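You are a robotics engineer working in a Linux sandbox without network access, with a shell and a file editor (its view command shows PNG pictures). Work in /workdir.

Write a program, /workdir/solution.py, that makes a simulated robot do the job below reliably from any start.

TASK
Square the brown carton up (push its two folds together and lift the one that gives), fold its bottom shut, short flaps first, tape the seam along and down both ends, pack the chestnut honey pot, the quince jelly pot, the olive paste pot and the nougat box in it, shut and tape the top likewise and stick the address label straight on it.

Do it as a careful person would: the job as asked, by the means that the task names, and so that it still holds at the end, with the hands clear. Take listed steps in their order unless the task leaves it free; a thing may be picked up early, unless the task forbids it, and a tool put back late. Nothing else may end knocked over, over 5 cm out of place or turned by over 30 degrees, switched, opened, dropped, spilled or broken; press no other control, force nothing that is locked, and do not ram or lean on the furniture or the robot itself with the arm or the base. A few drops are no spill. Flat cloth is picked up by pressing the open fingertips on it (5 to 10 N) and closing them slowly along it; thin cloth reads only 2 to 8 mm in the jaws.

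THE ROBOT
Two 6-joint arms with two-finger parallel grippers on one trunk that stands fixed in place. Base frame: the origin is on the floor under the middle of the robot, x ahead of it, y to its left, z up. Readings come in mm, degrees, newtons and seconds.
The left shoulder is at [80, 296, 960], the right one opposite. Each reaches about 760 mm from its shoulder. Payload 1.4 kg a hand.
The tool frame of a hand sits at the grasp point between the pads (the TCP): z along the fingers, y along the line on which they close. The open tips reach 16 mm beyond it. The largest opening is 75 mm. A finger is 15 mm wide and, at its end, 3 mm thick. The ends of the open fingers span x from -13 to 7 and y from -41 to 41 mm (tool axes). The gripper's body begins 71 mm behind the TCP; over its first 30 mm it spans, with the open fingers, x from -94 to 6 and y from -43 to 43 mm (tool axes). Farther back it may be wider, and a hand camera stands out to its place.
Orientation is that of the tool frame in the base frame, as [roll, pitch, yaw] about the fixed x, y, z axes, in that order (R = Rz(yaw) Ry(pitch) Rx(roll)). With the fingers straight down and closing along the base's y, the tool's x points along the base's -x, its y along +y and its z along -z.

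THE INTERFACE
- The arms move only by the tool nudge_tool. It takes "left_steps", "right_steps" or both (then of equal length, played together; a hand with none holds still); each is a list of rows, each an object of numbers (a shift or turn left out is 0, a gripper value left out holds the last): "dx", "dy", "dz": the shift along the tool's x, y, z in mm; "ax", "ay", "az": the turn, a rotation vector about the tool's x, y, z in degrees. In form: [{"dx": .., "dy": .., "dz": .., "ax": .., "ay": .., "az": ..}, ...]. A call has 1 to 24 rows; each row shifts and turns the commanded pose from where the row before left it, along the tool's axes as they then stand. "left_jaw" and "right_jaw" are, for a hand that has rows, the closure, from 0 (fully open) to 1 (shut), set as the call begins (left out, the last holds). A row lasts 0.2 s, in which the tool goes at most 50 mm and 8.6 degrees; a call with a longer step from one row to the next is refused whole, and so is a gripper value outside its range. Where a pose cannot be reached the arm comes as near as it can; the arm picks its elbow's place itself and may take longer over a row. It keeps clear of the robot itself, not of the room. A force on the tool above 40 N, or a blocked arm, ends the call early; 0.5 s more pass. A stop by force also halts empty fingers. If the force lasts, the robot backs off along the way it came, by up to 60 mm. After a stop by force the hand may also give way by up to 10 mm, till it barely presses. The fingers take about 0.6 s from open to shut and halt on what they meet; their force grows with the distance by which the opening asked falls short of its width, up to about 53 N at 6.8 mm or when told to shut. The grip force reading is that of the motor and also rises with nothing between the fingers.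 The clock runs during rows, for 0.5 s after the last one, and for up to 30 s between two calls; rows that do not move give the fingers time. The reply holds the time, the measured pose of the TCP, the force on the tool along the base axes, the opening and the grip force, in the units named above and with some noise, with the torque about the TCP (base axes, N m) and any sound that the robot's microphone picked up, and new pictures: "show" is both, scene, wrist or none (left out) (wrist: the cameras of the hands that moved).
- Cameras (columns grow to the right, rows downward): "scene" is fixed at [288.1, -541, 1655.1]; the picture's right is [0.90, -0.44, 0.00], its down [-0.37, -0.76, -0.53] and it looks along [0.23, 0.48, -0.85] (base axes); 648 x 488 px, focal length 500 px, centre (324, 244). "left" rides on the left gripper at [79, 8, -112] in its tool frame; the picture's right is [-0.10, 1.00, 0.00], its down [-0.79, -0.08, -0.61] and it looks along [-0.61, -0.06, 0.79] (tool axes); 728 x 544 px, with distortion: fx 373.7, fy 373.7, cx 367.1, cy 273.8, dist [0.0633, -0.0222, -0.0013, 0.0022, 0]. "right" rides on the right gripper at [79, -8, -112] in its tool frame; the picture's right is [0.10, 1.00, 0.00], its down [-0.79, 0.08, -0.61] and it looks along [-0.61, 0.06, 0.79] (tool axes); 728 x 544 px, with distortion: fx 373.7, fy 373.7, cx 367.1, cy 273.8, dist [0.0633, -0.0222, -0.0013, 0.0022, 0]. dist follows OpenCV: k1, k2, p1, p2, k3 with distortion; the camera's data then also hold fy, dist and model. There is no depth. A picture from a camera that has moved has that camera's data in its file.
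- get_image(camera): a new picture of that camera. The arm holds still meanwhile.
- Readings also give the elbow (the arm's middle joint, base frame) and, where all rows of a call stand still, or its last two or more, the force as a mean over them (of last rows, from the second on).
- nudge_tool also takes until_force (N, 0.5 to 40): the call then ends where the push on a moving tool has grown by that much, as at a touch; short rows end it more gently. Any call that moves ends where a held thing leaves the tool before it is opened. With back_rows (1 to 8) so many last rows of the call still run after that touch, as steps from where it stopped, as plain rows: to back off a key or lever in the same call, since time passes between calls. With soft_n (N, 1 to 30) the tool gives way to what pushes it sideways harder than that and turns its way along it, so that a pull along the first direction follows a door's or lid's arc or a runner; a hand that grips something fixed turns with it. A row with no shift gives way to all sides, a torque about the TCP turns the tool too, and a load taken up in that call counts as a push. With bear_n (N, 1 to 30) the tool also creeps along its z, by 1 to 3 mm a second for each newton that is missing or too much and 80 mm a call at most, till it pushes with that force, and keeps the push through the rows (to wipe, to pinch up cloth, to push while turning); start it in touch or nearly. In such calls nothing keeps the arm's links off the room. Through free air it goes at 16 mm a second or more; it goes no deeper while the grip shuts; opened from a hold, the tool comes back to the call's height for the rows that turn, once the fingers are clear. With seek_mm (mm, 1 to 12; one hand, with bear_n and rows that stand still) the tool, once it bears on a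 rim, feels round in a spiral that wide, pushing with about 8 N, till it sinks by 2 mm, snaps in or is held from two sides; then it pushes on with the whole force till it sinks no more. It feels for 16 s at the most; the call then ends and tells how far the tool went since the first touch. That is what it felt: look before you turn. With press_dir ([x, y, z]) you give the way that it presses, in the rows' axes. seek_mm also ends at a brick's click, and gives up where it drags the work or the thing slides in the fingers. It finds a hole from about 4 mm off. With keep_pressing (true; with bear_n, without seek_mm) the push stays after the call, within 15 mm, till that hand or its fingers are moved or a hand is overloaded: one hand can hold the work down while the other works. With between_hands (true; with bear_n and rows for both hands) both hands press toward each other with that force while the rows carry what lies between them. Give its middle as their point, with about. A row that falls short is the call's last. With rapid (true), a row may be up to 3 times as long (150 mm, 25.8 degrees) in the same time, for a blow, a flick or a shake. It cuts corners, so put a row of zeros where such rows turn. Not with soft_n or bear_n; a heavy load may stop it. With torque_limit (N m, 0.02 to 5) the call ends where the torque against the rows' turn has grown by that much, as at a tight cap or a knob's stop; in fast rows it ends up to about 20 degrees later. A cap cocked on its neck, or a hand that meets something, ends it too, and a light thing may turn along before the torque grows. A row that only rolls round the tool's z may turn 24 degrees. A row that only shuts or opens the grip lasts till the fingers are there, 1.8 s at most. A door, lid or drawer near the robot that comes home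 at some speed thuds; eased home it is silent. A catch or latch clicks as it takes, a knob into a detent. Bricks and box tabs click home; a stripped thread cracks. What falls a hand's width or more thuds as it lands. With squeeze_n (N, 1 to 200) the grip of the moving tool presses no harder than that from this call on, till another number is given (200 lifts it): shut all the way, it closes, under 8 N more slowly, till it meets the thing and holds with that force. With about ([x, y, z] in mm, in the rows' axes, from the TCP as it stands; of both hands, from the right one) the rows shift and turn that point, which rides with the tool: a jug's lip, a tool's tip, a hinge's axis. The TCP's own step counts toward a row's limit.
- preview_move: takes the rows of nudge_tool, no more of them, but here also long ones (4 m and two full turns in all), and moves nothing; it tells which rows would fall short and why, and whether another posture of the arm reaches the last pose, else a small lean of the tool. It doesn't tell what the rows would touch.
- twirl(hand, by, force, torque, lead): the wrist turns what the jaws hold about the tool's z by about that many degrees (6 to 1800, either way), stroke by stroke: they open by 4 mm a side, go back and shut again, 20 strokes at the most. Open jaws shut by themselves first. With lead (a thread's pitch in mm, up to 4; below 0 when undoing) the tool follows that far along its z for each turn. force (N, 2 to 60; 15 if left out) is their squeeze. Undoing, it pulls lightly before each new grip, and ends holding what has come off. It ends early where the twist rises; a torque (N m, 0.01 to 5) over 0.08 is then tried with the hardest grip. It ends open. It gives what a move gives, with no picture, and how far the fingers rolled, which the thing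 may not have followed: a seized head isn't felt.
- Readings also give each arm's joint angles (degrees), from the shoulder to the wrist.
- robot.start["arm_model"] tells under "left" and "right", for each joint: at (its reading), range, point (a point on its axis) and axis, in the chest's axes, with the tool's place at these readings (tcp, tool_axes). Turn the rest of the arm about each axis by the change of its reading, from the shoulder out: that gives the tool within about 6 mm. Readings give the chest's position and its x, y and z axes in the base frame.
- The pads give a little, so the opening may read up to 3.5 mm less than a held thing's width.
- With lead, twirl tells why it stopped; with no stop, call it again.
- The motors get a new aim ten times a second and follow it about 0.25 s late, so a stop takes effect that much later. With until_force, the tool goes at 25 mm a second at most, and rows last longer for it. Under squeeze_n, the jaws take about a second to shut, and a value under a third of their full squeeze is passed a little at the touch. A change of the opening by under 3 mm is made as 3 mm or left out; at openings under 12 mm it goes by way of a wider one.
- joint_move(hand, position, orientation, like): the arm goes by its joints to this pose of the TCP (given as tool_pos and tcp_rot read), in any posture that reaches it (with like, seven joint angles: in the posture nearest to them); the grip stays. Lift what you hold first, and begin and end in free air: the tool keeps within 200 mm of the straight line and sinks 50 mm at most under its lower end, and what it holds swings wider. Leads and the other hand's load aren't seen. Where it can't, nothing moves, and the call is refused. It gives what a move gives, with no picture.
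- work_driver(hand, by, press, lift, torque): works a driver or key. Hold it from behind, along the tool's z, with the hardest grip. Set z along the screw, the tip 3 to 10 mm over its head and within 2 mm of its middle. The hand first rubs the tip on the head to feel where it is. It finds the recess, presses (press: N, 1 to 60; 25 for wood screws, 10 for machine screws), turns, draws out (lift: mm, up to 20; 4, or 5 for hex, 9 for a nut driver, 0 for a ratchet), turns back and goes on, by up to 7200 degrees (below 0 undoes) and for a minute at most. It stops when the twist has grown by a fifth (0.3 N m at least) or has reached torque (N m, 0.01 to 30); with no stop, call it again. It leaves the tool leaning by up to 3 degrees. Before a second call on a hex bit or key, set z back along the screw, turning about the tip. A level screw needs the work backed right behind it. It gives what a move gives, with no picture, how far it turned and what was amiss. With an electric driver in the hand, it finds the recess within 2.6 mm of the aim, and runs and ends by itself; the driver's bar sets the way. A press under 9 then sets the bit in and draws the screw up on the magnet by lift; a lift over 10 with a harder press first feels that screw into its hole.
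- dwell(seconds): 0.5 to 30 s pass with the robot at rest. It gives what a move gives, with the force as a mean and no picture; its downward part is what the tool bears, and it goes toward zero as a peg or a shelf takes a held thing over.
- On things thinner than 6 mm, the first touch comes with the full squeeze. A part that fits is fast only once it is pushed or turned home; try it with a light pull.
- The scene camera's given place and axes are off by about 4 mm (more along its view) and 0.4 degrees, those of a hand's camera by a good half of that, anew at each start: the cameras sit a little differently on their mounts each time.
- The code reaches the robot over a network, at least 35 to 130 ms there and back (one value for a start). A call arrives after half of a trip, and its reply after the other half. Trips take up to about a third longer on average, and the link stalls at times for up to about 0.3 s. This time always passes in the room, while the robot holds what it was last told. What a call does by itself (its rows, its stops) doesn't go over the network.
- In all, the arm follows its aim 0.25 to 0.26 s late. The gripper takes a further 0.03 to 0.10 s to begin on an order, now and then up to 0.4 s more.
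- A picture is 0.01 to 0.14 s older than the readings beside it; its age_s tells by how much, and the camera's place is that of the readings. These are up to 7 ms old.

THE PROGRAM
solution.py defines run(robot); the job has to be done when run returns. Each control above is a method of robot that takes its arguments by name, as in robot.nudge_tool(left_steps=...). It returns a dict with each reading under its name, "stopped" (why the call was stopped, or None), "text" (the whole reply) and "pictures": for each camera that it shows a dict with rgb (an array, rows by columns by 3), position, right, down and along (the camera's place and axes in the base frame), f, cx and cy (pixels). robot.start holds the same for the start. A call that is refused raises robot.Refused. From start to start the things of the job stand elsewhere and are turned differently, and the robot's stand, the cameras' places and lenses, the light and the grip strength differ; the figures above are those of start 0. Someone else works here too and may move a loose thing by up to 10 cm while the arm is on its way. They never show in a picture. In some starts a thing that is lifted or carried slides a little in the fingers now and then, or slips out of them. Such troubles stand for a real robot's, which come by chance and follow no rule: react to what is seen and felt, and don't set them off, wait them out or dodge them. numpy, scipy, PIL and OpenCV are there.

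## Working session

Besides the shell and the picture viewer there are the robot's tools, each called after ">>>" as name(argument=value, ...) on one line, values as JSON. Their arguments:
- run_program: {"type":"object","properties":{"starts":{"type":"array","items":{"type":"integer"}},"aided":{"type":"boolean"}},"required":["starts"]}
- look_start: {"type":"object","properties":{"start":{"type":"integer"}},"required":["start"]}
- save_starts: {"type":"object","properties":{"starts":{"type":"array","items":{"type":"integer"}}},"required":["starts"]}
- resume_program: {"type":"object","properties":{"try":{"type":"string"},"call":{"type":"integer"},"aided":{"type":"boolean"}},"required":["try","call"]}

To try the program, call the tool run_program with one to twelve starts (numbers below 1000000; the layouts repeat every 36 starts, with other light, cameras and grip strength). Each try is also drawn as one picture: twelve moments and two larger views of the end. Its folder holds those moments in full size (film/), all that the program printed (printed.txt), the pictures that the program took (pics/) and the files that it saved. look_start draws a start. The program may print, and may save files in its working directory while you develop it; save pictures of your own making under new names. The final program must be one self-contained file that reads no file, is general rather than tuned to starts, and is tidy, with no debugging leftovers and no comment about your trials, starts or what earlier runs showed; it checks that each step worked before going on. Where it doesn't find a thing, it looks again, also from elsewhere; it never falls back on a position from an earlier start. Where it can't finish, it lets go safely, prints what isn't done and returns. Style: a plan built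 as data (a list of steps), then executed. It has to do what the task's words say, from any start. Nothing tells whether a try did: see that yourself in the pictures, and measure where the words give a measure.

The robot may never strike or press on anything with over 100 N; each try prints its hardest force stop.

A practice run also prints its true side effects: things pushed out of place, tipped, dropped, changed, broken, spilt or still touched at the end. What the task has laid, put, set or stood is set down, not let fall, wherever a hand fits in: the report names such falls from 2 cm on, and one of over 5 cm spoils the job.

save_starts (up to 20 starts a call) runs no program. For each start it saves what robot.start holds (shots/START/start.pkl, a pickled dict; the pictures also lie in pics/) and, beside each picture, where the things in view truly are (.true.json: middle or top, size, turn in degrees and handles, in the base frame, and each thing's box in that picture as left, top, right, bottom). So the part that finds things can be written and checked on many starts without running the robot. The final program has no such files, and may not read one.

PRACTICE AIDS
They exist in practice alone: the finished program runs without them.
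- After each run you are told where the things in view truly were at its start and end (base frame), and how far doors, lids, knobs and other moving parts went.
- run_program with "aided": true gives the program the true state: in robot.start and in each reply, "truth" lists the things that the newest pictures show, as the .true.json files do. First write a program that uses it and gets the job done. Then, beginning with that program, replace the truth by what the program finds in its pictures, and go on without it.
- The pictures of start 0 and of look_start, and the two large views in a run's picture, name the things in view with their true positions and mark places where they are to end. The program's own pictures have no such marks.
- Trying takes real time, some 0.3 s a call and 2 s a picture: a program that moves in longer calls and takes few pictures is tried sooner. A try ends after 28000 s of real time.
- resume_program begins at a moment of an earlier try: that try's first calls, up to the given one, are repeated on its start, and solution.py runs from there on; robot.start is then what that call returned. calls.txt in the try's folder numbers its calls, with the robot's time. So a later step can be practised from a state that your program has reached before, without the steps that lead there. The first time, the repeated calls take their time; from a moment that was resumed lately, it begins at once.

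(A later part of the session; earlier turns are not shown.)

>>> run_program(starts=[0,5,13,17], aided=true)

```text
start 0: the program ran to its end; ended at 484 s after 283 calls; force stops 0; side effects: none; picture: runs/081_start0/film.png
truly, at the start (base frame, mm): brown carton middle [441.0, -71.0, 722.0], turned -73.0 degrees; chestnut honey pot middle [611.0, 291.0, 753.0], turned 149.0 degrees; brown carton inside top [398.0, -84.0, 803.0], turned -73.0 degrees; quince jelly pot middle [414.0, 142.0, 753.0], turned -2.0 degrees; olive paste pot middle [475.0, 221.0, 753.0], turned -7.0 degrees; nougat box middle [464.0, 318.0, 755.0], turned 105.0 degrees; address label middle [606.0, 160.0, 795.0], turned -95.0 degrees; brown carton left bottom flap middle [348.0, -68.0, 728.0], turned to 0.0 degrees (shut 90.0, open 0.0); brown carton front bottom flap middle [353.0, -98.0, 722.0], turned to 0.0 degrees (shut 90.0, open 0.0); brown carton left wall middle [432.0, -42.0, 728.0], turned to 2.0 degrees (shut 90.0, open 0.0); brown carton back bottom flap middle [400.0, -251.0, 731.0], turned to 0.0 degrees (shut 90.0, open 0.0); brown carton left top flap middle [515.0, -17.0, 728.0], turned to 0.0 degrees (shut 90.0, open 0.0); brown carton front top flap middle [528.0, -45.0, 722.0], turned to 0.0 degrees (shut 90.0, open 0.0); brown carton back wall middle [487.0, -224.0, 731.0], turned to 178.0 degrees (shut 90.0, open 0.0); brown carton back top flap middle [575.0, -197.0, 731.0], turned to 0.0 degrees (shut 90.0, open 0.0); label feeder middle [632.0, 158.0, 757.0], turned -95.0 degrees
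truly, at the end (base frame, mm): chestnut honey pot middle [611.0, 291.0, 753.0], turned 149.0 degrees; brown carton inside top [422.0, -56.0, 804.0], turned -106.0 degrees; quince jelly pot middle [375.0, 480.0, 753.0], turned 40.0 degrees; olive paste pot middle [475.0, 221.0, 753.0], turned -7.0 degrees; nougat box middle [464.0, 318.0, 755.0], turned 105.0 degrees; address label middle [606.0, 160.0, 795.0], turned -95.0 degrees; brown carton right bottom flap middle [328.0, -227.0, 725.0], turned to 0.2 degrees (shut 90.0, open 0.0); brown carton back bottom flap middle [333.0, -197.0, 732.0], turned to -0.4 degrees (shut 90.0, open 0.0); brown carton right wall middle [412.0, -251.0, 725.0], turned to 2.0 degrees (shut 90.0, open 0.0); brown carton back wall middle [421.0, -222.0, 731.0], turned to 178.0 degrees (shut 90.0, open 0.0); brown carton right top flap middle [496.0, -275.0, 725.0], turned to 0.9 degrees (shut 90.0, open 0.0); red tape gun middle [535.0, -455.0, 749.0], turned 22.0 degrees; brown carton back top flap middle [508.0, -247.0, 732.0], turned to -0.6 degrees (shut 90.0, open 0.0)
truly, parts that move: brown carton left bottom flap turns from 90 (shut) to 0 (open) degrees: 0 at the start, -13 to 0.6 on the way, 0.4 at the end; brown carton front bottom flap turns from 90 (shut) to 0 (open) degrees: 0 at the start, 0 to 0.1 on the way, -0 at the end; brown carton left wall turns from 90 (shut) to 0 (open) degrees: 2 at the start, 2 to 2 on the way, 2 at the end; brown carton back bottom flap turns from 90 (shut) to 0 (open) degrees: 0 at the start, -0.4 to 0 on the way, -0.4 at the end; brown carton left top flap turns from 90 (shut) to 0 (open) degrees: 0 at the start, -0.6 to 0 on the way, -0.6 at the end; brown carton front top flap turns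 from 90 (shut) to 0 (open) degrees: 0 at the start, 0 to 1.1 on the way, 1 at the end; brown carton back wall turns from 90 (shut) to 0 (open) degrees: 178 at the start, 178 to 178 on the way, 178 at the end; brown carton back top flap turns from 90 (shut) to 0 (open) degrees: 0 at the start, -0.6 to 0 on the way, -0.6 at the end
2 square the carton up: Trouble('the carton has stayed flat') @attempt/square_up 479s cpu21

start 5: the program ran to its end; ended at 360 s after 209 calls; force stops 0; side effects: none; picture: runs/081_start5/film.png
truly, at the start (base frame, mm): brown carton middle [368.0, -72.0, 722.0], turned -85.0 degrees; chestnut honey pot middle [424.0, 147.0, 753.0], turned -100.0 degrees; brown carton inside top [324.0, -76.0, 803.0], turned -85.0 degrees; quince jelly pot middle [435.0, 317.0, 753.0], turned -91.0 degrees; olive paste pot middle [496.0, 233.0, 753.0], turned 62.0 degrees; nougat box middle [328.0, 273.0, 755.0], turned -130.0 degrees; address label middle [591.0, 113.0, 795.0], turned -116.0 degrees; brown carton left bottom flap middle [279.0, -49.0, 728.0], turned to 0.0 degrees (shut 90.0, open 0.0); brown carton front bottom flap middle [277.0, -79.0, 722.0], turned to 0.0 degrees (shut 90.0, open 0.0); brown carton left wall middle [366.0, -42.0, 728.0], turned to 2.0 degrees (shut 90.0, open 0.0); brown carton left top flap middle [453.0, -35.0, 728.0], turned to 0.0 degrees (shut 90.0, open 0.0); brown carton back bottom flap middle [290.0, -239.0, 731.0], turned to 0.0 degrees (shut 90.0, open 0.0); brown carton front top flap middle [459.0, -65.0, 722.0], turned to 0.0 degrees (shut 90.0, open 0.0); brown carton back wall middle [381.0, -232.0, 731.0], turned to 178.0 degrees (shut 90.0, open 0.0); brown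 carton right bottom flap middle [296.0, -269.0, 725.0], turned to -0.0 degrees (shut 90.0, open 0.0); brown carton right wall middle [383.0, -262.0, 725.0], turned to 2.0 degrees (shut 90.0, open 0.0)
truly, at the end (base frame, mm): chestnut honey pot middle [515.0, 158.0, 753.0], turned -98.0 degrees; brown carton inside top [449.0, -50.0, 804.0], turned -111.0 degrees; quince jelly pot middle [435.0, 317.0, 753.0], turned -91.0 degrees; olive paste pot middle [496.0, 233.0, 753.0], turned 62.0 degrees; nougat box middle [328.0, 273.0, 755.0], turned -130.0 degrees; address label middle [591.0, 113.0, 795.0], turned -116.0 degrees; brown carton right bottom flap middle [342.0, -213.0, 725.0], turned to 0.4 degrees (shut 90.0, open 0.0); brown carton right wall middle [424.0, -244.0, 725.0], turned to 2.0 degrees (shut 90.0, open 0.0); brown carton back bottom flap middle [349.0, -183.0, 731.0], turned to -0.0 degrees (shut 90.0, open 0.0); red tape gun middle [481.0, -507.0, 749.0], turned 15.0 degrees; brown carton back wall middle [434.0, -215.0, 731.0], turned to 178.0 degrees (shut 90.0, open 0.0); brown carton right top flap middle [506.0, -274.0, 725.0], turned to 0.1 degrees (shut 90.0, open 0.0); brown carton back top flap middle [520.0, -247.0, 731.0], turned to 0.0 degrees (shut 90.0, open 0.0)
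truly, parts that move: brown carton left bottom flap turns from 90 (shut) to 0 (open) degrees: 0 at the start, -26.4 to 0.6 on the way, -6.1 at the end; brown carton front bottom flap turns from 90 (shut) to 0 (open) degrees: 0 at the start, -0.1 to 0.1 on the way, -0 at the end; brown carton left wall turns from 90 (shut) to 0 (open) degrees: 2 at the start, 2 to 2 on the way, 2 at the end; brown carton left top flap turns from 90 (shut) to 0 (open) degrees: 0 at the start, 0 to 0 on the way, 0 at the end; brown carton back bottom flap turns from 90 (shut) to 0 (open) degrees: 0 at the start, -0.7 to 0 on the way, -0 at the end; brown carton front top flap turns from 90 (shut) to 0 (open) degrees: 0 at the start, 0 to 0.2 on the way, 0.2 at the end; brown carton back wall turns from 90 (shut) to 0 (open) degrees: 178 at the start, 178 to 178 on the way, 178 at the end; brown carton right bottom flap turns from 90 (shut) to 0 (open) degrees: -0 at the start, -0.1 to 0.7 on the way, 0.4 at the end
2 square the carton up: Trouble('the carton has stayed flat') @attempt/square_up 357s cpu18

start 13: the program ran to its end; ended at 507 s after 312 calls; force stops 0; side effects: none; picture: runs/081_start13/film.png
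truly, at the start (base frame, mm): brown carton middle [400.0, -224.0, 722.0], turned -101.0 degrees; chestnut honey pot middle [366.0, -6.0, 753.0], turned -16.0 degrees; brown carton inside top [356.0, -215.0, 803.0], turned -101.0 degrees; quince jelly pot middle [385.0, 82.0, 753.0], turned 166.0 degrees; olive paste pot middle [391.0, 177.0, 753.0], turned -12.0 degrees; nougat box middle [553.0, 198.0, 755.0], turned -94.0 degrees; address label middle [573.0, 63.0, 795.0], turned -117.0 degrees; brown carton left bottom flap middle [320.0, -177.0, 728.0], turned to 0.0 degrees (shut 90.0, open 0.0); brown carton front bottom flap middle [310.0, -206.0, 722.0], turned to 0.0 degrees (shut 90.0, open 0.0); brown carton left wall middle [405.0, -194.0, 728.0], turned to 2.0 degrees (shut 90.0, open 0.0); label feeder middle [596.0, 51.0, 757.0], turned -117.0 degrees; brown carton back bottom flap middle [279.0, -363.0, 731.0], turned to 0.0 degrees (shut 90.0, open 0.0); brown carton left top flap middle [491.0, -211.0, 728.0], turned to 0.0 degrees (shut 90.0, open 0.0); brown carton front top flap middle [489.0, -241.0, 722.0], turned to 0.0 degrees (shut 90.0, open 0.0); brown carton right bottom flap middle [277.0, -393.0, 725.0], turned to -0.0 degrees (shut 90.0, open 0.0); brown carton back wall middle [369.0, -381.0, 731.0], turned to 178.0 degrees (shut 90.0, open 0.0)
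truly, at the end (base frame, mm): chestnut honey pot middle [425.0, 323.0, 753.0], turned 55.0 degrees; brown carton inside top [388.0, -116.0, 804.0], turned -103.0 degrees; quince jelly pot middle [343.0, 264.0, 753.0], turned 109.0 degrees; olive paste pot middle [391.0, 177.0, 753.0], turned -12.0 degrees; nougat box middle [553.0, 198.0, 755.0], turned -94.0 degrees; address label middle [573.0, 63.0, 795.0], turned -117.0 degrees; brown carton right bottom flap middle [305.0, -292.0, 725.0], turned to 0.5 degrees (shut 90.0, open 0.0); brown carton back bottom flap middle [308.0, -262.0, 732.0], turned to -0.9 degrees (shut 90.0, open 0.0); brown carton right wall middle [390.0, -311.0, 725.0], turned to 2.0 degrees (shut 90.0, open 0.0); brown carton back wall middle [397.0, -282.0, 731.0], turned to 178.0 degrees (shut 90.0, open 0.0); brown carton right top flap middle [476.0, -330.0, 725.0], turned to 0.5 degrees (shut 90.0, open 0.0); brown carton back top flap middle [486.0, -302.0, 731.0], turned to -0.1 degrees (shut 90.0, open 0.0); red tape gun middle [454.0, -594.0, 749.0], turned 20.0 degrees; brown carton front bottom flap middle [343.0, -106.0, 722.0], turned to -0.0 degrees (shut 90.0, open 0.0); brown carton left bottom flap middle [353.0, -77.0, 728.0], turned to 0.4 degrees (shut 90.0, open 0.0); brown carton left wall middle [439.0, -96.0, 728.0], turned to 2.0 degrees (shut 90.0, open 0.0)
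truly, parts that move: brown carton left bottom flap turns from 90 (shut) to 0 (open) degrees: 0 at the start, -11.2 to 0.6 on the way, 0.4 at the end; brown carton front bottom flap turns from 90 (shut) to 0 (open) degrees: 0 at the start, -0.1 to 0 on the way, -0 at the end; brown carton left wall turns from 90 (shut) to 0 (open) degrees: 2 at the start, 2 to 2 on the way, 2 at the end; brown carton back bottom flap turns from 90 (shut) to 0 (open) degrees: 0 at the start, -1.1 to 0 on the way, -0.9 at the end; brown carton left top flap turns from 90 (shut) to 0 (open) degrees: 0 at the start, -0.1 to 0 on the way, -0.1 at the end; brown carton front top flap turns from 90 (shut) to 0 (open) degrees: 0 at the start, 0 to 0.6 on the way, 0.5 at the end; brown carton right bottom flap turns from 90 (shut) to 0 (open) degrees: -0 at the start, -0.1 to 1.1 on the way, 0.5 at the end; brown carton back wall turns from 90 (shut) to 0 (open) degrees: 178 at the start, 178 to 178 on the way, 178 at the end
2 square the carton up: Trouble('the carton has stayed flat') @attempt/square_up 507s cpu27

start 17: the program ran to its end; ended at 522 s after 323 calls; force stops 0; side effects: none; picture: runs/081_start17/film.png
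truly, at the start (base frame, mm): brown carton middle [471.0, -125.0, 722.0], turned -85.0 degrees; chestnut honey pot middle [264.0, 69.0, 753.0], turned 90.0 degrees; brown carton inside top [427.0, -129.0, 803.0], turned -85.0 degrees; quince jelly pot middle [351.0, 48.0, 753.0], turned 109.0 degrees; olive paste pot middle [434.0, 50.0, 753.0], turned 91.0 degrees; nougat box middle [321.0, 197.0, 755.0], turned -134.0 degrees; address label middle [557.0, 117.0, 795.0], turned -120.0 degrees; brown carton left bottom flap middle [382.0, -103.0, 728.0], turned to 0.0 degrees (shut 90.0, open 0.0); brown carton front bottom flap middle [380.0, -134.0, 722.0], turned to 0.0 degrees (shut 90.0, open 0.0); brown carton left wall middle [469.0, -95.0, 728.0], turned to 2.0 degrees (shut 90.0, open 0.0); brown carton back bottom flap middle [395.0, -293.0, 731.0], turned to 0.0 degrees (shut 90.0, open 0.0); label feeder middle [579.0, 104.0, 757.0], turned -120.0 degrees; brown carton back wall middle [486.0, -284.0, 731.0], turned to 178.0 degrees (shut 90.0, open 0.0); brown carton left top flap middle [556.0, -87.0, 728.0], turned to 0.0 degrees (shut 90.0, open 0.0); brown carton front top flap middle [562.0, -117.0, 722.0], turned to 0.0 degrees (shut 90.0, open 0.0); brown carton back top flap middle [577.0, -276.0, 731.0], turned to 0.0 degrees (shut 90.0, open 0.0)
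truly, at the end (base frame, mm): brown carton middle [468.0, -86.0, 722.0], turned -98.0 degrees; chestnut honey pot middle [427.0, 374.0, 753.0], turned 175.0 degrees; brown carton inside top [424.0, -80.0, 804.0], turned -98.0 degrees; quince jelly pot middle [432.0, 237.0, 753.0], turned 140.0 degrees; olive paste pot middle [508.0, 299.0, 753.0], turned 129.0 degrees; nougat box middle [321.0, 197.0, 755.0], turned -134.0 degrees; address label middle [557.0, 117.0, 795.0], turned -120.0 degrees; red tape gun middle [411.0, -490.0, 749.0], turned 24.0 degrees; brown carton right bottom flap middle [355.0, -262.0, 725.0], turned to 1.2 degrees (shut 90.0, open 0.0); brown carton back bottom flap middle [356.0, -232.0, 732.0], turned to -1.3 degrees (shut 90.0, open 0.0); brown carton right wall middle [442.0, -275.0, 725.0], turned to 2.0 degrees (shut 90.0, open 0.0); brown carton back wall middle [446.0, -245.0, 731.0], turned to 178.0 degrees (shut 90.0, open 0.0); brown carton back top flap middle [537.0, -257.0, 731.0], turned to 0.0 degrees (shut 90.0, open 0.0)
truly, parts that move: brown carton left bottom flap turns from 90 (shut) to 0 (open) degrees: 0 at the start, -2.3 to 0.6 on the way, 0.4 at the end; brown carton front bottom flap turns from 90 (shut) to 0 (open) degrees: 0 at the start, -0.1 to 0 on the way, -0 at the end; brown carton left wall turns from 90 (shut) to 0 (open) degrees: 2 at the start, 2 to 2 on the way, 2 at the end; brown carton back bottom flap turns from 90 (shut) to 0 (open) degrees: 0 at the start, -1.3 to 0 on the way, -1.3 at the end; brown carton back wall turns from 90 (shut) to 0 (open) degrees: 178 at the start, 178 to 178 on the way, 178 at the end; brown carton left top flap turns from 90 (shut) to 0 (open) degrees: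 0 at the start, 0 to 0 on the way, 0 at the end; brown carton front top flap turns from 90 (shut) to 0 (open) degrees: 0 at the start, 0 to 0 on the way, 0 at the end; brown carton back top flap turns from 90 (shut) to 0 (open) degrees: 0 at the start, 0 to 0 on the way, 0 at the end
2 square the carton up: Trouble('the carton is not to be seen as it should be') @attempt/square_up/fc/find_carton 531s cpu32
```

```bash
cd /workdir && cut -c1-220 runs/081_start5/log.txt | tail -75
```

```text
>> 0 find the flat carton 0s
== 0 call 43 t75.5
>> 1 find the other things 64s
table 250.0 490.0 bench [ 420. -120.] [380. -55.]
   [end] #58 bB0 rB-0 C[368,-72,722] y-85 t0 bT0 rT-0
== 1 call 58 t106.3
>> 2 square the carton up 91s
right [35.7  9.2 22. ] [391.4  -6.2 847.7] [ 79.9 -14.1 -58.5] [ 44.8  39.2 -80.3]
slide [363.5 -72.7   4.4] [475.9 -89.3 -17.9] 25
chestnut honey pot [31.7 34.2  1.1] -4.975842298661455 [  6.2   6.1 -99.6] [ -2.2   8.4 -99.6]
gone 93.77934733626911
chestnut honey pot [43.1 16.1  3. ] -29.16905270219587 [ 41.  -26.4 -87.3] [  2.   48.7 -87.3]
gone 4.204523071786843
   grasp [-0.8 -0.9  0.7 -0.6 -0.1  0.2] 51.2
  STOP#76 stopped in row 6 (left hand): the held thing left the tool; the commanded pose is now the measured one
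RETRY stopped in row 6 (left hand): the held thing left the tool; the commanded pose is now the measured one
right [34.6  9.2 22.4] [423.7  22.2 805.2] [ 77.8 -24.1 -58.1] [ 44.2  39.1 -80.7]
slide [363.5 -72.7   4.4] [486.5 -94.5 -24.8] 26
left [13.7 23.5  4.9] [319.5 -37.2 747.1] [  5.5  -4.6 -99.7] [  5.5  -4.6 -99.7]
right [46.6 20.4  0. ] [ 406.6 -301.6  747. ] [   0.   -0. -100.] [   0.   -0. -100.]
tip [-147.6  -28.9    8.8] [-2.8  2.2  2.6] 22.7
tip [-138.4  -24.6    5.8] [-3.1  1.5  1.7] 22.8
tip [-126.6  -23.8    8.7] [-8.1 -0.4  2.5] 22.1
tip [-125.8  -24.    11.5] [-6.2 -0.2 -3.4] 23.1
tip [-123.6  -23.1   27.4] [-8.7 -0.3 -2.1] 23.6
tip [-93.9 -26.8  61.5] [ 0.3 -0.2 -2.4] 22.9
tip [-107.2  -28.2   20.3] [-1.5  1.   1.4] 22.3
tip [-113.9  -25.8    9.5] [-7.7  0.3 15.5] 22.0
   [pinned] #123 bB0 fB-0 lB1 rB-0 !chestnut hon[515,158,753] y-98 t0 lw2 bT0 fT0 lT0 rT-0
       l p[373.  -63.8 734.1] lag[-32.3  15.7 -33.1] [ 1.9 10.8 -0.8] F[-6.1  5.1 27.8] w0.0 q[ 59  50 103  -1 107 -61]
       r p[ 396.1 -167.7  899.7] lag[-4.5 -1.2  6.7] [-0.1  0.4  1.3] F[4.4 2.2 0.3] w0.0 q[ 36  31  89  69 107 -57]
pin at [-118.8  -26.2    2.4]
   [raised] #139 bB-1 fB-0 lB1 rB1 lw2 bT0 fT0 lT0
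       l p[375.6 -64.8 736. ] lag[-34.9  16.8 -35.1] [ 2.4 11.3 -1.1] F[-5.1  4.1 27.4] w0.0 q[ 59  50 103  -2 108 -61]
       r p[ 389.  -105.7  877.4] lag[-3.9  0.6  4.7] [0.2 0.3 0.1] F[-3.9 -0.2  1. ] w0.0 q[ 11  23 116  26  51  48]
   #151 fit [469.1 -67.2 -21.9] o3 B[ 0 -1  0  0] T[1 1 1 1] q0.98/290
RETRY the carton has stayed flat
right [34.4  9.2 22.4] [405.9  59.8 781.7] [ 78.9 -20.1 -58. ] [ 44.2  39.1 -80.7]
slide [469.1 -67.2 -21.9] [469.1 -67.2 -21.9] 23
tip [-147.6  -24.2   10.4] [-1.3  1.1  2. ] 22.9
tip [-134.8  -25.8    6.8] [-1.9  1.8  2.3] 23.6
tip [-127.   -21.3    7.2] [-10.    1.    3.6] 23.7
tip [-126.6  -22.4   10.2] [-4.1 -1.2 -5. ] 24.8
tip [-124.6  -21.7   28.1] [-3.8 -0.9 -4.2] 23.9
tip [-118.1  -23.7   45.5] [-6.9 -0.6 -4. ] 23.4
tip [-127.1  -24.2    8.2] [-3.5 -0.9  3. ] 24.2
tip [-122.   -25.4    1.9] [-14.4   1.1  16.3] 23.7
   [pinned] #178 bB-1 fB-0 lB-6 rB1 lw2 bT0 fT0 rT0
       l p[346.9 -46.5 729.6] lag[-22.1   7.4 -25.6] [ 0.   8.2 -1.3] F[-12.4   3.2  29.7] w0.0 q[ 61  48 110  -4 110 -56]
       r p[ 394.1 -218.2  918.5] lag[-5.5 -0.4  5.5] [1.2 0.5 0.8] F[ 4.2 -0.9 -0.5] w0.0 q[ -1  20 100  66  73  78]
pin at [-123.1  -27.5   -2.1]
   [raised] #194 bB-0 fB-0 lB-6 rB0 lw2 bT0 fT0 lT0
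       l p[351.6 -48.1 730.7] lag[-26.7   9.1 -26.8] [ 0.9  9.2 -1.8] F[-4.6  2.8 22.1] w0.0 q[ 61  48 110  -5 111 -56]
       r p[370.9 -87.4 879.4] lag[-4.4 -0.   2.7] [ 0.4  0.2 -0.1] F[-4.2 -0.9 -0.5] w0.0 q[ 15  22 115  29  52  47]
   #204 fit [482.9 -66.9 -20.6] o2 B[  1 -10   1  -2] T[1 1 1 2] q0.97/220
RETRY the carton has stayed flat
2 square the carton up: Trouble('the carton has stayed flat') @attempt/square_up
   [fail] #209 bB-0 rB0 C[491,-66,722] y-111 t0 bT0 rT0
```

```bash
cd /workdir && cat src/c_rig.py
```

```text
# ---------------------------------------------------------------- the robot

ARM_SPREAD = vec(.7, .7, .7, 2, 2, 2.5, 8, 5, 4, .3, .3, 2.5, 2, 3.5, .25, .25, .25)
SCENE_SPREAD = vec(3, 3, 4, .3, .3, .3)
NO_LOAD = np.zeros((0, 4))
MAY_TOUCH = np.repeat([24, 24, 14, 8, 3, 3, 0, 0, 0, 0], 2)


class Arm:
    """What is known of one arm. Its errors: joint zeros, shift and tilt of its base, shift and turn of its camera."""

    def __init__(self, hand, start):
        self.hand, self.load, self.taken_at = hand, NO_LOAD, None
        self.note(start)
        self.aim = self.read
        self.given_mount = inverse(self.read) @ camera_frame(start['pictures'][hand])
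        self.calibrate(np.zeros(len(ARM_SPREAD)))

    def unpack(self, errors):
        shoulder = shoulder_axis(self.hand)
        base = pose(shoulder + errors[6:9], turn([errors[9], errors[10] - 0.85, 0])) @ pose(-shoulder)
        return errors[:6], base, nudged(self.given_mount, errors[11:])

    def calibrate(self, errors):
        self.errors = errors
        self.offset, self.base, self.mount = self.unpack(errors)

    def note(self, reply):
        rotation = Rotation.from_euler('xyz', reply[self.hand + '_tcp_rot'], degrees=True).as_matrix()
        self.read = pose(reply[self.hand + '_tool_pos'], rotation)
        self.width, self.force = reply[self.hand + '_width'], np.array(reply[self.hand + '_wrist_force'])

    def angles(self, read):
        """True joint angles at a tool frame as the robot reads it."""
        q = solve(self.hand, read)[0] + self.offset
        return q + sag(q)

    def reading(self, q):
        return forward(self.hand, q - sag(q - sag(q)) - self.offset)

    def forward(self, q):
        return self.base @ forward(self.hand, q)

    def camera(self, q_read, errors):
        offset, base, mount = self.unpack(errors)
        return base @ forward(self.hand, q_read + offset + sag(q_read + offset)) @ mount

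    @property
    def q(self):
        return self.angles(self.read)

    @property
    def q_goal(self):
        return self.angles(self.aim)

    @property
    def tool(self):
        return self.forward(self.q)

    @property
    def goal(self):
        return self.forward(self.q_goal)

    @property
    def lag(self):
        return self.goal[:3, 3] - self.tool[:3, 3]

    def balls(self, q=None, width=None):
        riding = [body_balls(self.hand), self.load, finger_balls(self.width if width is None else width)]
        middles, radii = arm_balls(self.hand, self.q if q is None else q, np.vstack(riding))
        return place(self.base, middles), radii

    def reach(self, frames):
        """True joint angles for tool frames, and the room that the joints have left."""
        q, room = solve(self.hand, inverse(self.base) @ frames)
        return q, np.minimum(room, np.minimum(q - self.offset - LIMITS[:, 0], LIMITS[:, 1] - q + self.offset).min(-1))


def row_between(a, b):
    step = inverse(a) @ b
    numbers = np.r_[step[:3, 3], turn_of(step[:3, :3])]
    return {key: round(float(n), 4) for key, n in zip(('dx', 'dy', 'dz', 'ax', 'ay', 'az'), numbers)}


class Rig:
    """Moves the arms, takes pictures and keeps the blocks that stand for the things around."""

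    def __init__(self, robot):
        self.robot, self.random = robot, np.random.default_rng(0)
        self.arms = {hand: Arm(hand, robot.start) for hand in HANDS}
        self.casts = {name: colour_cast(picture['rgb']) for name, picture in robot.start['pictures'].items()}
        self.scene_error = np.zeros(6)
        self.things, self.heard = {}, []

    def __getitem__(self, hand):
        return self.arms[hand]

    # ---- seeing

    def picture(self, camera):
        view = View(camera, self.robot.get_image(camera=camera)['pictures'][camera], self.casts[camera])
        if camera in HANDS:
            arm = self[camera]
            view.q = solve(camera, view.read @ inverse(arm.given_mount))[0]
            view.hidden |= view.outline(own_hand_parts(arm.width), arm.mount, grow=8)
        view.frame = self.camera_pose(view)
        for hand in HANDS:
            if hand != camera:
                view.hide_balls(*self[hand].balls())
        view.hidden |= view.outline([box.corners() for box in TRUNK[:1]], grow=2) * (view.frame[0, 3] < 400)
        return view

    def camera_pose(self, view, errors=None):
        """A camera's true frame, given the errors of the left arm, the right arm and the scene camera."""
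        errors = np.r_[self[LEFT].errors, self[RIGHT].errors, self.scene_error] if errors is None else errors
        if view.q is None:
            return nudged(view.read, errors[-6:])
        return self[view.camera].camera(view.q, errors[:-6].reshape(2, -1)[HANDS.index(view.camera)])

    # ---- keeping clear

    @contextmanager
    def keeping_free(self, room):
        """For a while, ways keep out of this room too."""
        self.things['free'] = room
        try:
            yield
        finally:
            del self.things['free']

    def clearance(self, hand, q, skip=(), width=None, work=None, other=None):
        """Least distance from an arm at q (..., 6) to the things, the table, the trunk and the other arm.

        work: blocks that the fingertips may touch; then they may touch the table too.
        """
        middles, radii = self[hand].balls(q, width)
        gap = middles[..., 2] - TABLE
        if work is not None:
            for box in work:
                gap = np.minimum(gap, box.distance(middles))
            gap[..., -len(MAY_TOUCH):] += MAY_TOUCH
        for name, boxes in [('trunk', TRUNK), *self.things.items()]:
            if name not in skip:
                for box in boxes:
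                    gap = np.minimum(gap, box.distance(middles))
        if 'other' not in skip:
            theirs, their_radii = self[LEFT if hand == RIGHT else RIGHT].balls(other)
            square = ((middles ** 2).sum(-1)[..., None] + (theirs ** 2).sum(-1)[..., None, :]
                      - 2 * middles @ np.swapaxes(theirs, -1, -2))
            gap = np.minimum(gap, (np.sqrt(np.maximum(square, 0)) - their_radii).min(-1) - 8)
        own = norm(middles[..., 10:, None, :] - middles[..., None, :3, :]) - radii[:3]
        base = norm(middles[..., 10:, :] - shoulder_axis(hand) + 20 * Z) - 70
        gap[..., 10:] = np.minimum(gap[..., 10:], np.minimum(own.min(-1), base))
        load = slice(-len(MAY_TOUCH) - len(self[hand].load), -len(MAY_TOUCH))
        forearm = norm(middles[..., load, None, :] - middles[..., None, 3:10, :]) - radii[3:10]
        gap[..., load] = np.minimum(gap[..., load], forearm.min(-1))
        return (gap - radii).min(-1)

    def choose(self, hand, ways, cost, skip=(), width=None, work=None, margin=15.0, other=None):
        """Of many ways (n, k, 4, 4) to do a thing, the cheapest that the hand can follow in the clear: its index."""
        q, room = self[hand].reach(ways)
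        room = room.min(1)
        cost = cost + 3 * np.maximum(14 - room, 0) + 0.5 * np.maximum(np.abs(q[..., 4] - 90).max(1) - 50, 0)
        jumps = (np.abs(np.diff(q, axis=1)).max(-1) > 100) & (norm(np.diff(ways[..., :3, 3], axis=1)) < 80)
        order = np.argsort(cost)
        order = order[((room > 5) & ~jumps.any(1))[order]][:1500]
        best, least = None, np.inf
        for part in np.array_split(order, len(order) // 30 + 1):
            if not len(part) or cost[part[0]] > least:
                break
            gap = self.clearance(hand, q[part], skip, width, work, other).min(1)
            total = np.where(gap < 4, np.inf, cost[part] + 3 * np.maximum(margin - gap, 0))
            if total.min() < least:
                best, least = part[total.argmin()], total.min()
                self.chosen = vec(room[best], gap[total.argmin()], least)
        if best is None:
            raise NoRoom(f'the {hand} hand has no room at {ways[0, 0, :3, 3].round()}')
        return best

    def joint_line(self, hand, a, b, step, twist):
        """Joint angles along the line from a (left out) to b, so close that each is one row's way."""
        frames = forward(hand, np.linspace(a, b, 9))
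        shift = norm(np.diff(frames[:, :3, 3], axis=0)).max()
        angle = norm(turn_of(np.swapaxes(frames[:-1, :3, :3], 1, 2) @ frames[1:, :3, :3])).max()
        return np.linspace(a, b, max(1, int(np.ceil(8 * max(shift / step, angle / twist)))) + 1)[1:]

    def route(self, hand, goal, margin=22.0, skip=(), tries=250):
        """Joint angles of waypoints on a clear way to the goal; None if no way is found."""
        arm = self[hand]
        ends = np.array([arm.q_goal, goal])
        tight = np.minimum(self.clearance(hand, ends, skip) - 2, margin)

        def clear(a, b):
            line = self.joint_line(hand, a, b, 15, 5)
            away = np.abs(line[:, None] - ends).max(-1)
            need = np.minimum(margin, (tight + np.maximum(away - 2, 0) * 0.8).min(-1))
            return (self.clearance(hand, line, skip) >= need).all()

        def shortcut(points):
            kept = [0]
            while kept[-1] < len(points) - 1:
                kept.append(next(k for k in range(len(points) - 1, kept[-1], -1)
                                 if k == kept[-1] + 1 or clear(points[kept[-1]], points[k])))
            return [points[k] for k in kept[1:]]
        if clear(*ends):
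            return [goal]
        trees = [[[end]] for end in ends]
        for attempt in range(tries):
            side = attempt % 2
            branch = trees[side][self.random.integers(len(trees[side])) if attempt > 7 else 0]
            tool = arm.forward(branch[-1])
            back = self.random.uniform(20, 130) * unit(Z * self.random.uniform(0, 2) - tool[:3, 2]
                                                       + self.random.normal(0, 0.6, 3) * (attempt > 1))
            point, room = arm.reach(shifted(tool, back))
            if room < 2 or attempt % 6 > 3:
                point = branch[-1] + self.random.uniform(0, 0.5) * (HOME - branch[-1]) + self.random.normal(0, 9, 6)
                point = np.clip(point, LIMITS[:, 0] + 8, LIMITS[:, 1] - 8)
            if clear(branch[-1], point):
                trees[side].append(branch + [point])
                for far in sorted(trees[1 - side], key=lambda b: norm(b[-1] - point))[:3]:
                    if clear(point, far[-1]):
                        halves = (trees[0][-1], far) if side == 0 else (far, trees[1][-1])
                        return shortcut(halves[0] + halves[1][::-1])
        return None

    # ---- moving

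    def play(self, rows, jaws=None, hold=0, **options):
        """Runs the arms through true joint angles, a row each."""
        aims = {hand: [self[hand].reading(q) for q in line] for hand, line in rows.items()}
        if any(aims.values()):
            aims = self.side_by_side(aims, {hand: self[hand].aim for hand in aims}, 48, 8.5)
        aims = {hand: [self[hand].aim, *frames] for hand, frames in aims.items()}
        aims = {hand: frames + frames[-1:] * hold for hand, frames in aims.items()}
        count = len(next(iter(aims.values()))) - 1
        for first in range(0, count, 24):
            arguments = dict(options)
            for hand, frames in aims.items():
                part = frames[first:first + 25]
                arguments[hand + '_steps'] = [row_between(a, b) for a, b in zip(part, part[1:])]
                if jaws and hand in jaws:
                    arguments[hand + '_jaw'] = float(np.clip(1 - jaws[hand] / 75, 0, 1))
            reply = self.robot.nudge_tool(**arguments)
            for arm in self.arms.values():
                arm.note(reply)
            self.reply = reply
            self.heard += [word for line in reply['text'].splitlines() if line.startswith('heard:')
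                           for word in line[6:].replace(',', ' ').split()]
            for hand, frames in aims.items():
                self[hand].aim = self[hand].read if reply['stopped'] else frames[min(first + 24, count)]
            if reply['stopped']:
                raise Stopped(reply['stopped'])

    def side_by_side(self, ways, starts, step, twist, least=1):
        """For each hand as many tool frames, a row apart, on straight lines through the frames of its way."""
        ways = {hand: [starts[hand]] + list(np.reshape(way, (-1, 4, 4))) for hand, way in ways.items()}
        frames = {hand: [] for hand in ways}
        for k in range(1, len(next(iter(ways.values())))):
            count = max(least * (k == 1), *(len(between(way[k - 1], way[k], step, twist)) for way in ways.values()))
            for hand, way in ways.items():
                change = change_between(way[k - 1], way[k])
                frames[hand] += [nudged(way[k - 1], change * n / count) for n in range(1, count + 1)]
        return {hand: np.array(line) for hand, line in frames.items()}

    def joints(self, hand, frames):
        q, room = self[hand].reach(frames)
        if room.min() < 0:
            raise Trouble(f'the {hand} hand does not reach {frames[room.argmin()][:3, 3].round()}')
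        return q

    def move(self, ways, step=20.0, twist=6.0, **options):
        """Moves hands in straight lines through tool frames, side by side; each hand has as many."""
        frames = self.side_by_side(ways, {hand: self[hand].goal for hand in ways}, step, twist)
        self.play({hand: self.joints(hand, line) for hand, line in frames.items()}, **options)

    def shift(self, hand, by, **options):
        self.move({hand: shifted(self[hand].goal, by)}, **options)

    def back_off(self, hand, distance):
        """Draws a hand back along its fingers, as far as it reaches."""
        frames = self[hand].goal @ pose(np.outer(np.linspace(0, -distance, 12), Z))
        self.move({hand: frames[np.cumprod(self[hand].reach(frames[1:])[1] > 0).sum()]})

    def grip(self, hand, width, hold=3, **options):
        self.play({hand: []}, jaws={hand: width}, hold=hold, **options)

    def travel(self, hand, target, step=36.0, twist=8.0, margin=22.0, skip=(), **options):
        """Takes a hand to a tool frame or to joint angles, around what is in the way."""
        arm = self[hand]
        goal, room = (target, 0) if np.ndim(target) == 1 else arm.reach(target)
        if room < 0:
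            raise Trouble(f'the {hand} hand does not reach {target[:3, 3].round()}')
        points = self.route(hand, goal, margin, skip) or self.route(hand, goal, margin / 3, skip, 800)
        if points is None:
            raise Trouble(f'no clear way for the {hand} hand')
        points = [arm.q_goal] + points
        self.play({hand: np.vstack([self.joint_line(hand, a, b, step, twist) for a, b in zip(points, points[1:])])}, **options)

    def settle(self, targets, within=1.5, rounds=2):
        """Takes out what is left between where the hands are and where they should be."""
        for _ in range(rounds):
            errors = {hand: change_between(self[hand].tool, target) for hand, target in targets.items()}
            if all(norm(e[:3]) < within and norm(e[3:]) < within / 2 for e in errors.values()):
                break
            limit = vec(8, 8, 8, 2.5, 2.5, 2.5)
            self.move({hand: nudged(self[hand].goal, np.clip(0.8 * e, -limit, limit)) for hand, e in errors.items()})

    def guide(self, hand, point):
        """Begins to lead a point of the tool closely, from where it is now; see glide."""
        arm = self[hand]
        arm.point, arm.led, arm.bias, arm.slack, arm.push = point, arm.tool, arm.q_goal - arm.q, np.zeros(6), np.zeros(3)

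    def glide(self, ways, forces=(), step=5.0, twist=3.0, **options):
        """Leads guided hands through tool frames, while they come to push with forces.

        The soft joints are led ahead by what the force and their friction take; what is still missed
        is learnt for the next stretch. Tells by how much each hand is off in the end.
        """
        forces = {hand: np.asarray(dict(forces).get(hand, 0 * Z), float) for hand in ways}
        rows, missed = {}, {}
        for hand, frames in self.side_by_side(ways, {hand: self[hand].led for hand in ways}, step, twist, 3).items():
            arm, line = self[hand], self.joints(hand, np.concatenate([[self[hand].led], frames]))
            rows[hand] = []
            for share, before, q in zip(np.linspace(0, 1, len(line))[1:], line, line[1:]):
                arm.slack = np.clip(arm.slack + 2 * (q - before), -STICK, STICK)
                push = arm.push + (forces[hand] - arm.push) * share
                rows[hand].append(q + arm.bias + arm.slack + GIVE * (push @ rates(hand, q, arm.point)[:3]))
            arm.led, arm.push = frames[-1], forces[hand]
        self.play(rows, **options)
        for hand, force in forces.items():
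            arm, weights = self[hand], vec(1, 1, 1, 3, 3, 3)
            missed[hand] = change_between(arm.tool @ pose(arm.point), arm.led @ pose(arm.point))
            free = missed[hand] - np.r_[force * (force @ missed[hand][:3]) / max(force @ force, 1e-6), 0, 0, 0]
            slopes = rates(hand, arm.q, arm.point) * weights[:, None]
            change = np.linalg.solve(slopes.T @ slopes + 0.5 * np.eye(6), slopes.T @ (free * weights))
            arm.bias = arm.bias + 0.7 * np.clip(change, -2.5, 2.5)
        return missed

    def touch(self, ways, farthest, step=2.5):
        """Moves hands on along directions, in steps, until they no longer follow. Tells which ones touched."""
        went, touched = {hand: [self[hand].tool[:3, 3] @ way] for hand, way in ways.items()}, []
        for _ in range(int(farthest / step) + 1):
            going = [hand for hand in ways if hand not in touched]
            if going:
                self.move({hand: shifted(self[hand].goal, ways[hand] * step) for hand in going})
            for hand in going:
                went[hand].append(self[hand].tool[:3, 3] @ ways[hand])
                if len(went[hand]) > 2 and went[hand][-1] - went[hand][-3] < 0.7 * step and self[hand].lag @ ways[hand] > 5:
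                    touched.append(hand)
        return touched

    def look(self, hand, target, direction=-Z, distance=350.0, roll=None, pixel=(367, 150), margin=30.0, firm=1.0):
        """A picture of the target from a clear place, as near as can be to the given line of sight."""
        arm, count = self[hand], 2500
        sight = unit(unit(direction) + self.random.normal(0, 1, (count, 3)) * self.random.uniform(0, 0.5, (count, 1)))
        far = distance * self.random.uniform(0.8, 1.3, count)
        own_sight = arm.mount[:3, :3] @ vec((pixel[0] - 367) / 374, (pixel[1] - 274) / 374, 1)
        rotation = axes(sight, self.random.normal(0, 1, (count, 3))) @ axes(own_sight, X).T
        q, room = arm.reach(pose(target - sight * far[:, None] - rotation @ arm.mount[:3, 3], rotation))
        cost = firm * np.degrees(np.arccos(np.clip(sight @ unit(direction), -1, 1))) + 40 * np.abs(np.log(far / distance))
        cost += 0.04 * np.abs(q - arm.q).sum(1) if roll is None else 0.3 * np.abs(q[:, 5] - roll)
        order = [k for k in np.argsort(cost) if room[k] > 6 and 25 < q[k, 4] < 155][:150]
        free = [k for k, gap in zip(order, self.clearance(hand, q[order])) if gap > margin] if order else []
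        for k in free[:4]:
            if self.route(hand, q[k], tries=60) is not None:
                self.travel(hand, q[k], hold=2)
                return self.picture(hand)
        return None

    def tour(self, hand, target, count):
        """Pictures of the target from postures that differ as much as can be."""
        arm, views = self[hand], []
        q = self.random.uniform([-60, -30, 20, -70, 35, -110], [100, 90, 165, 80, 145, 110], (120000, 6))
        camera = arm.forward(q) @ arm.mount
        seen = np.einsum('nij,ni->nj', camera[:, :3, :3], target - camera[:, :3, 3])
        across, down = (seen[:, :2] / np.maximum(seen[:, 2:], 1)).T
        steep = camera[:, 2, 3] - target[2] > 0.6 * norm(seen)
        q = q[steep & (seen[:, 2] > 220) & (norm(seen) < 520) & (np.abs(across) < 0.3) & (np.abs(down + 0.27) < 0.15)]
        q = q[self.clearance(hand, q) > 28]
        picked = list(q[:1])
        while 0 < len(picked) < min(count, len(q)):
            picked.append(q[norm((q[:, None] - picked) * vec(1, 1.3, 1.3, 1, .8, .5)).min(1).argmax()])
        while picked:
            goal = picked.pop(int(norm(picked - arm.q).argmin()))
            if self.route(hand, goal, tries=60) is not None:
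                self.travel(hand, goal, hold=2)
                views.append(self.picture(hand))
        return views

    def park(self, hand, **options):
        self.travel(hand, HOME, **options)


HOME = vec(-25, -15, 110, 72, 90, 0)
```

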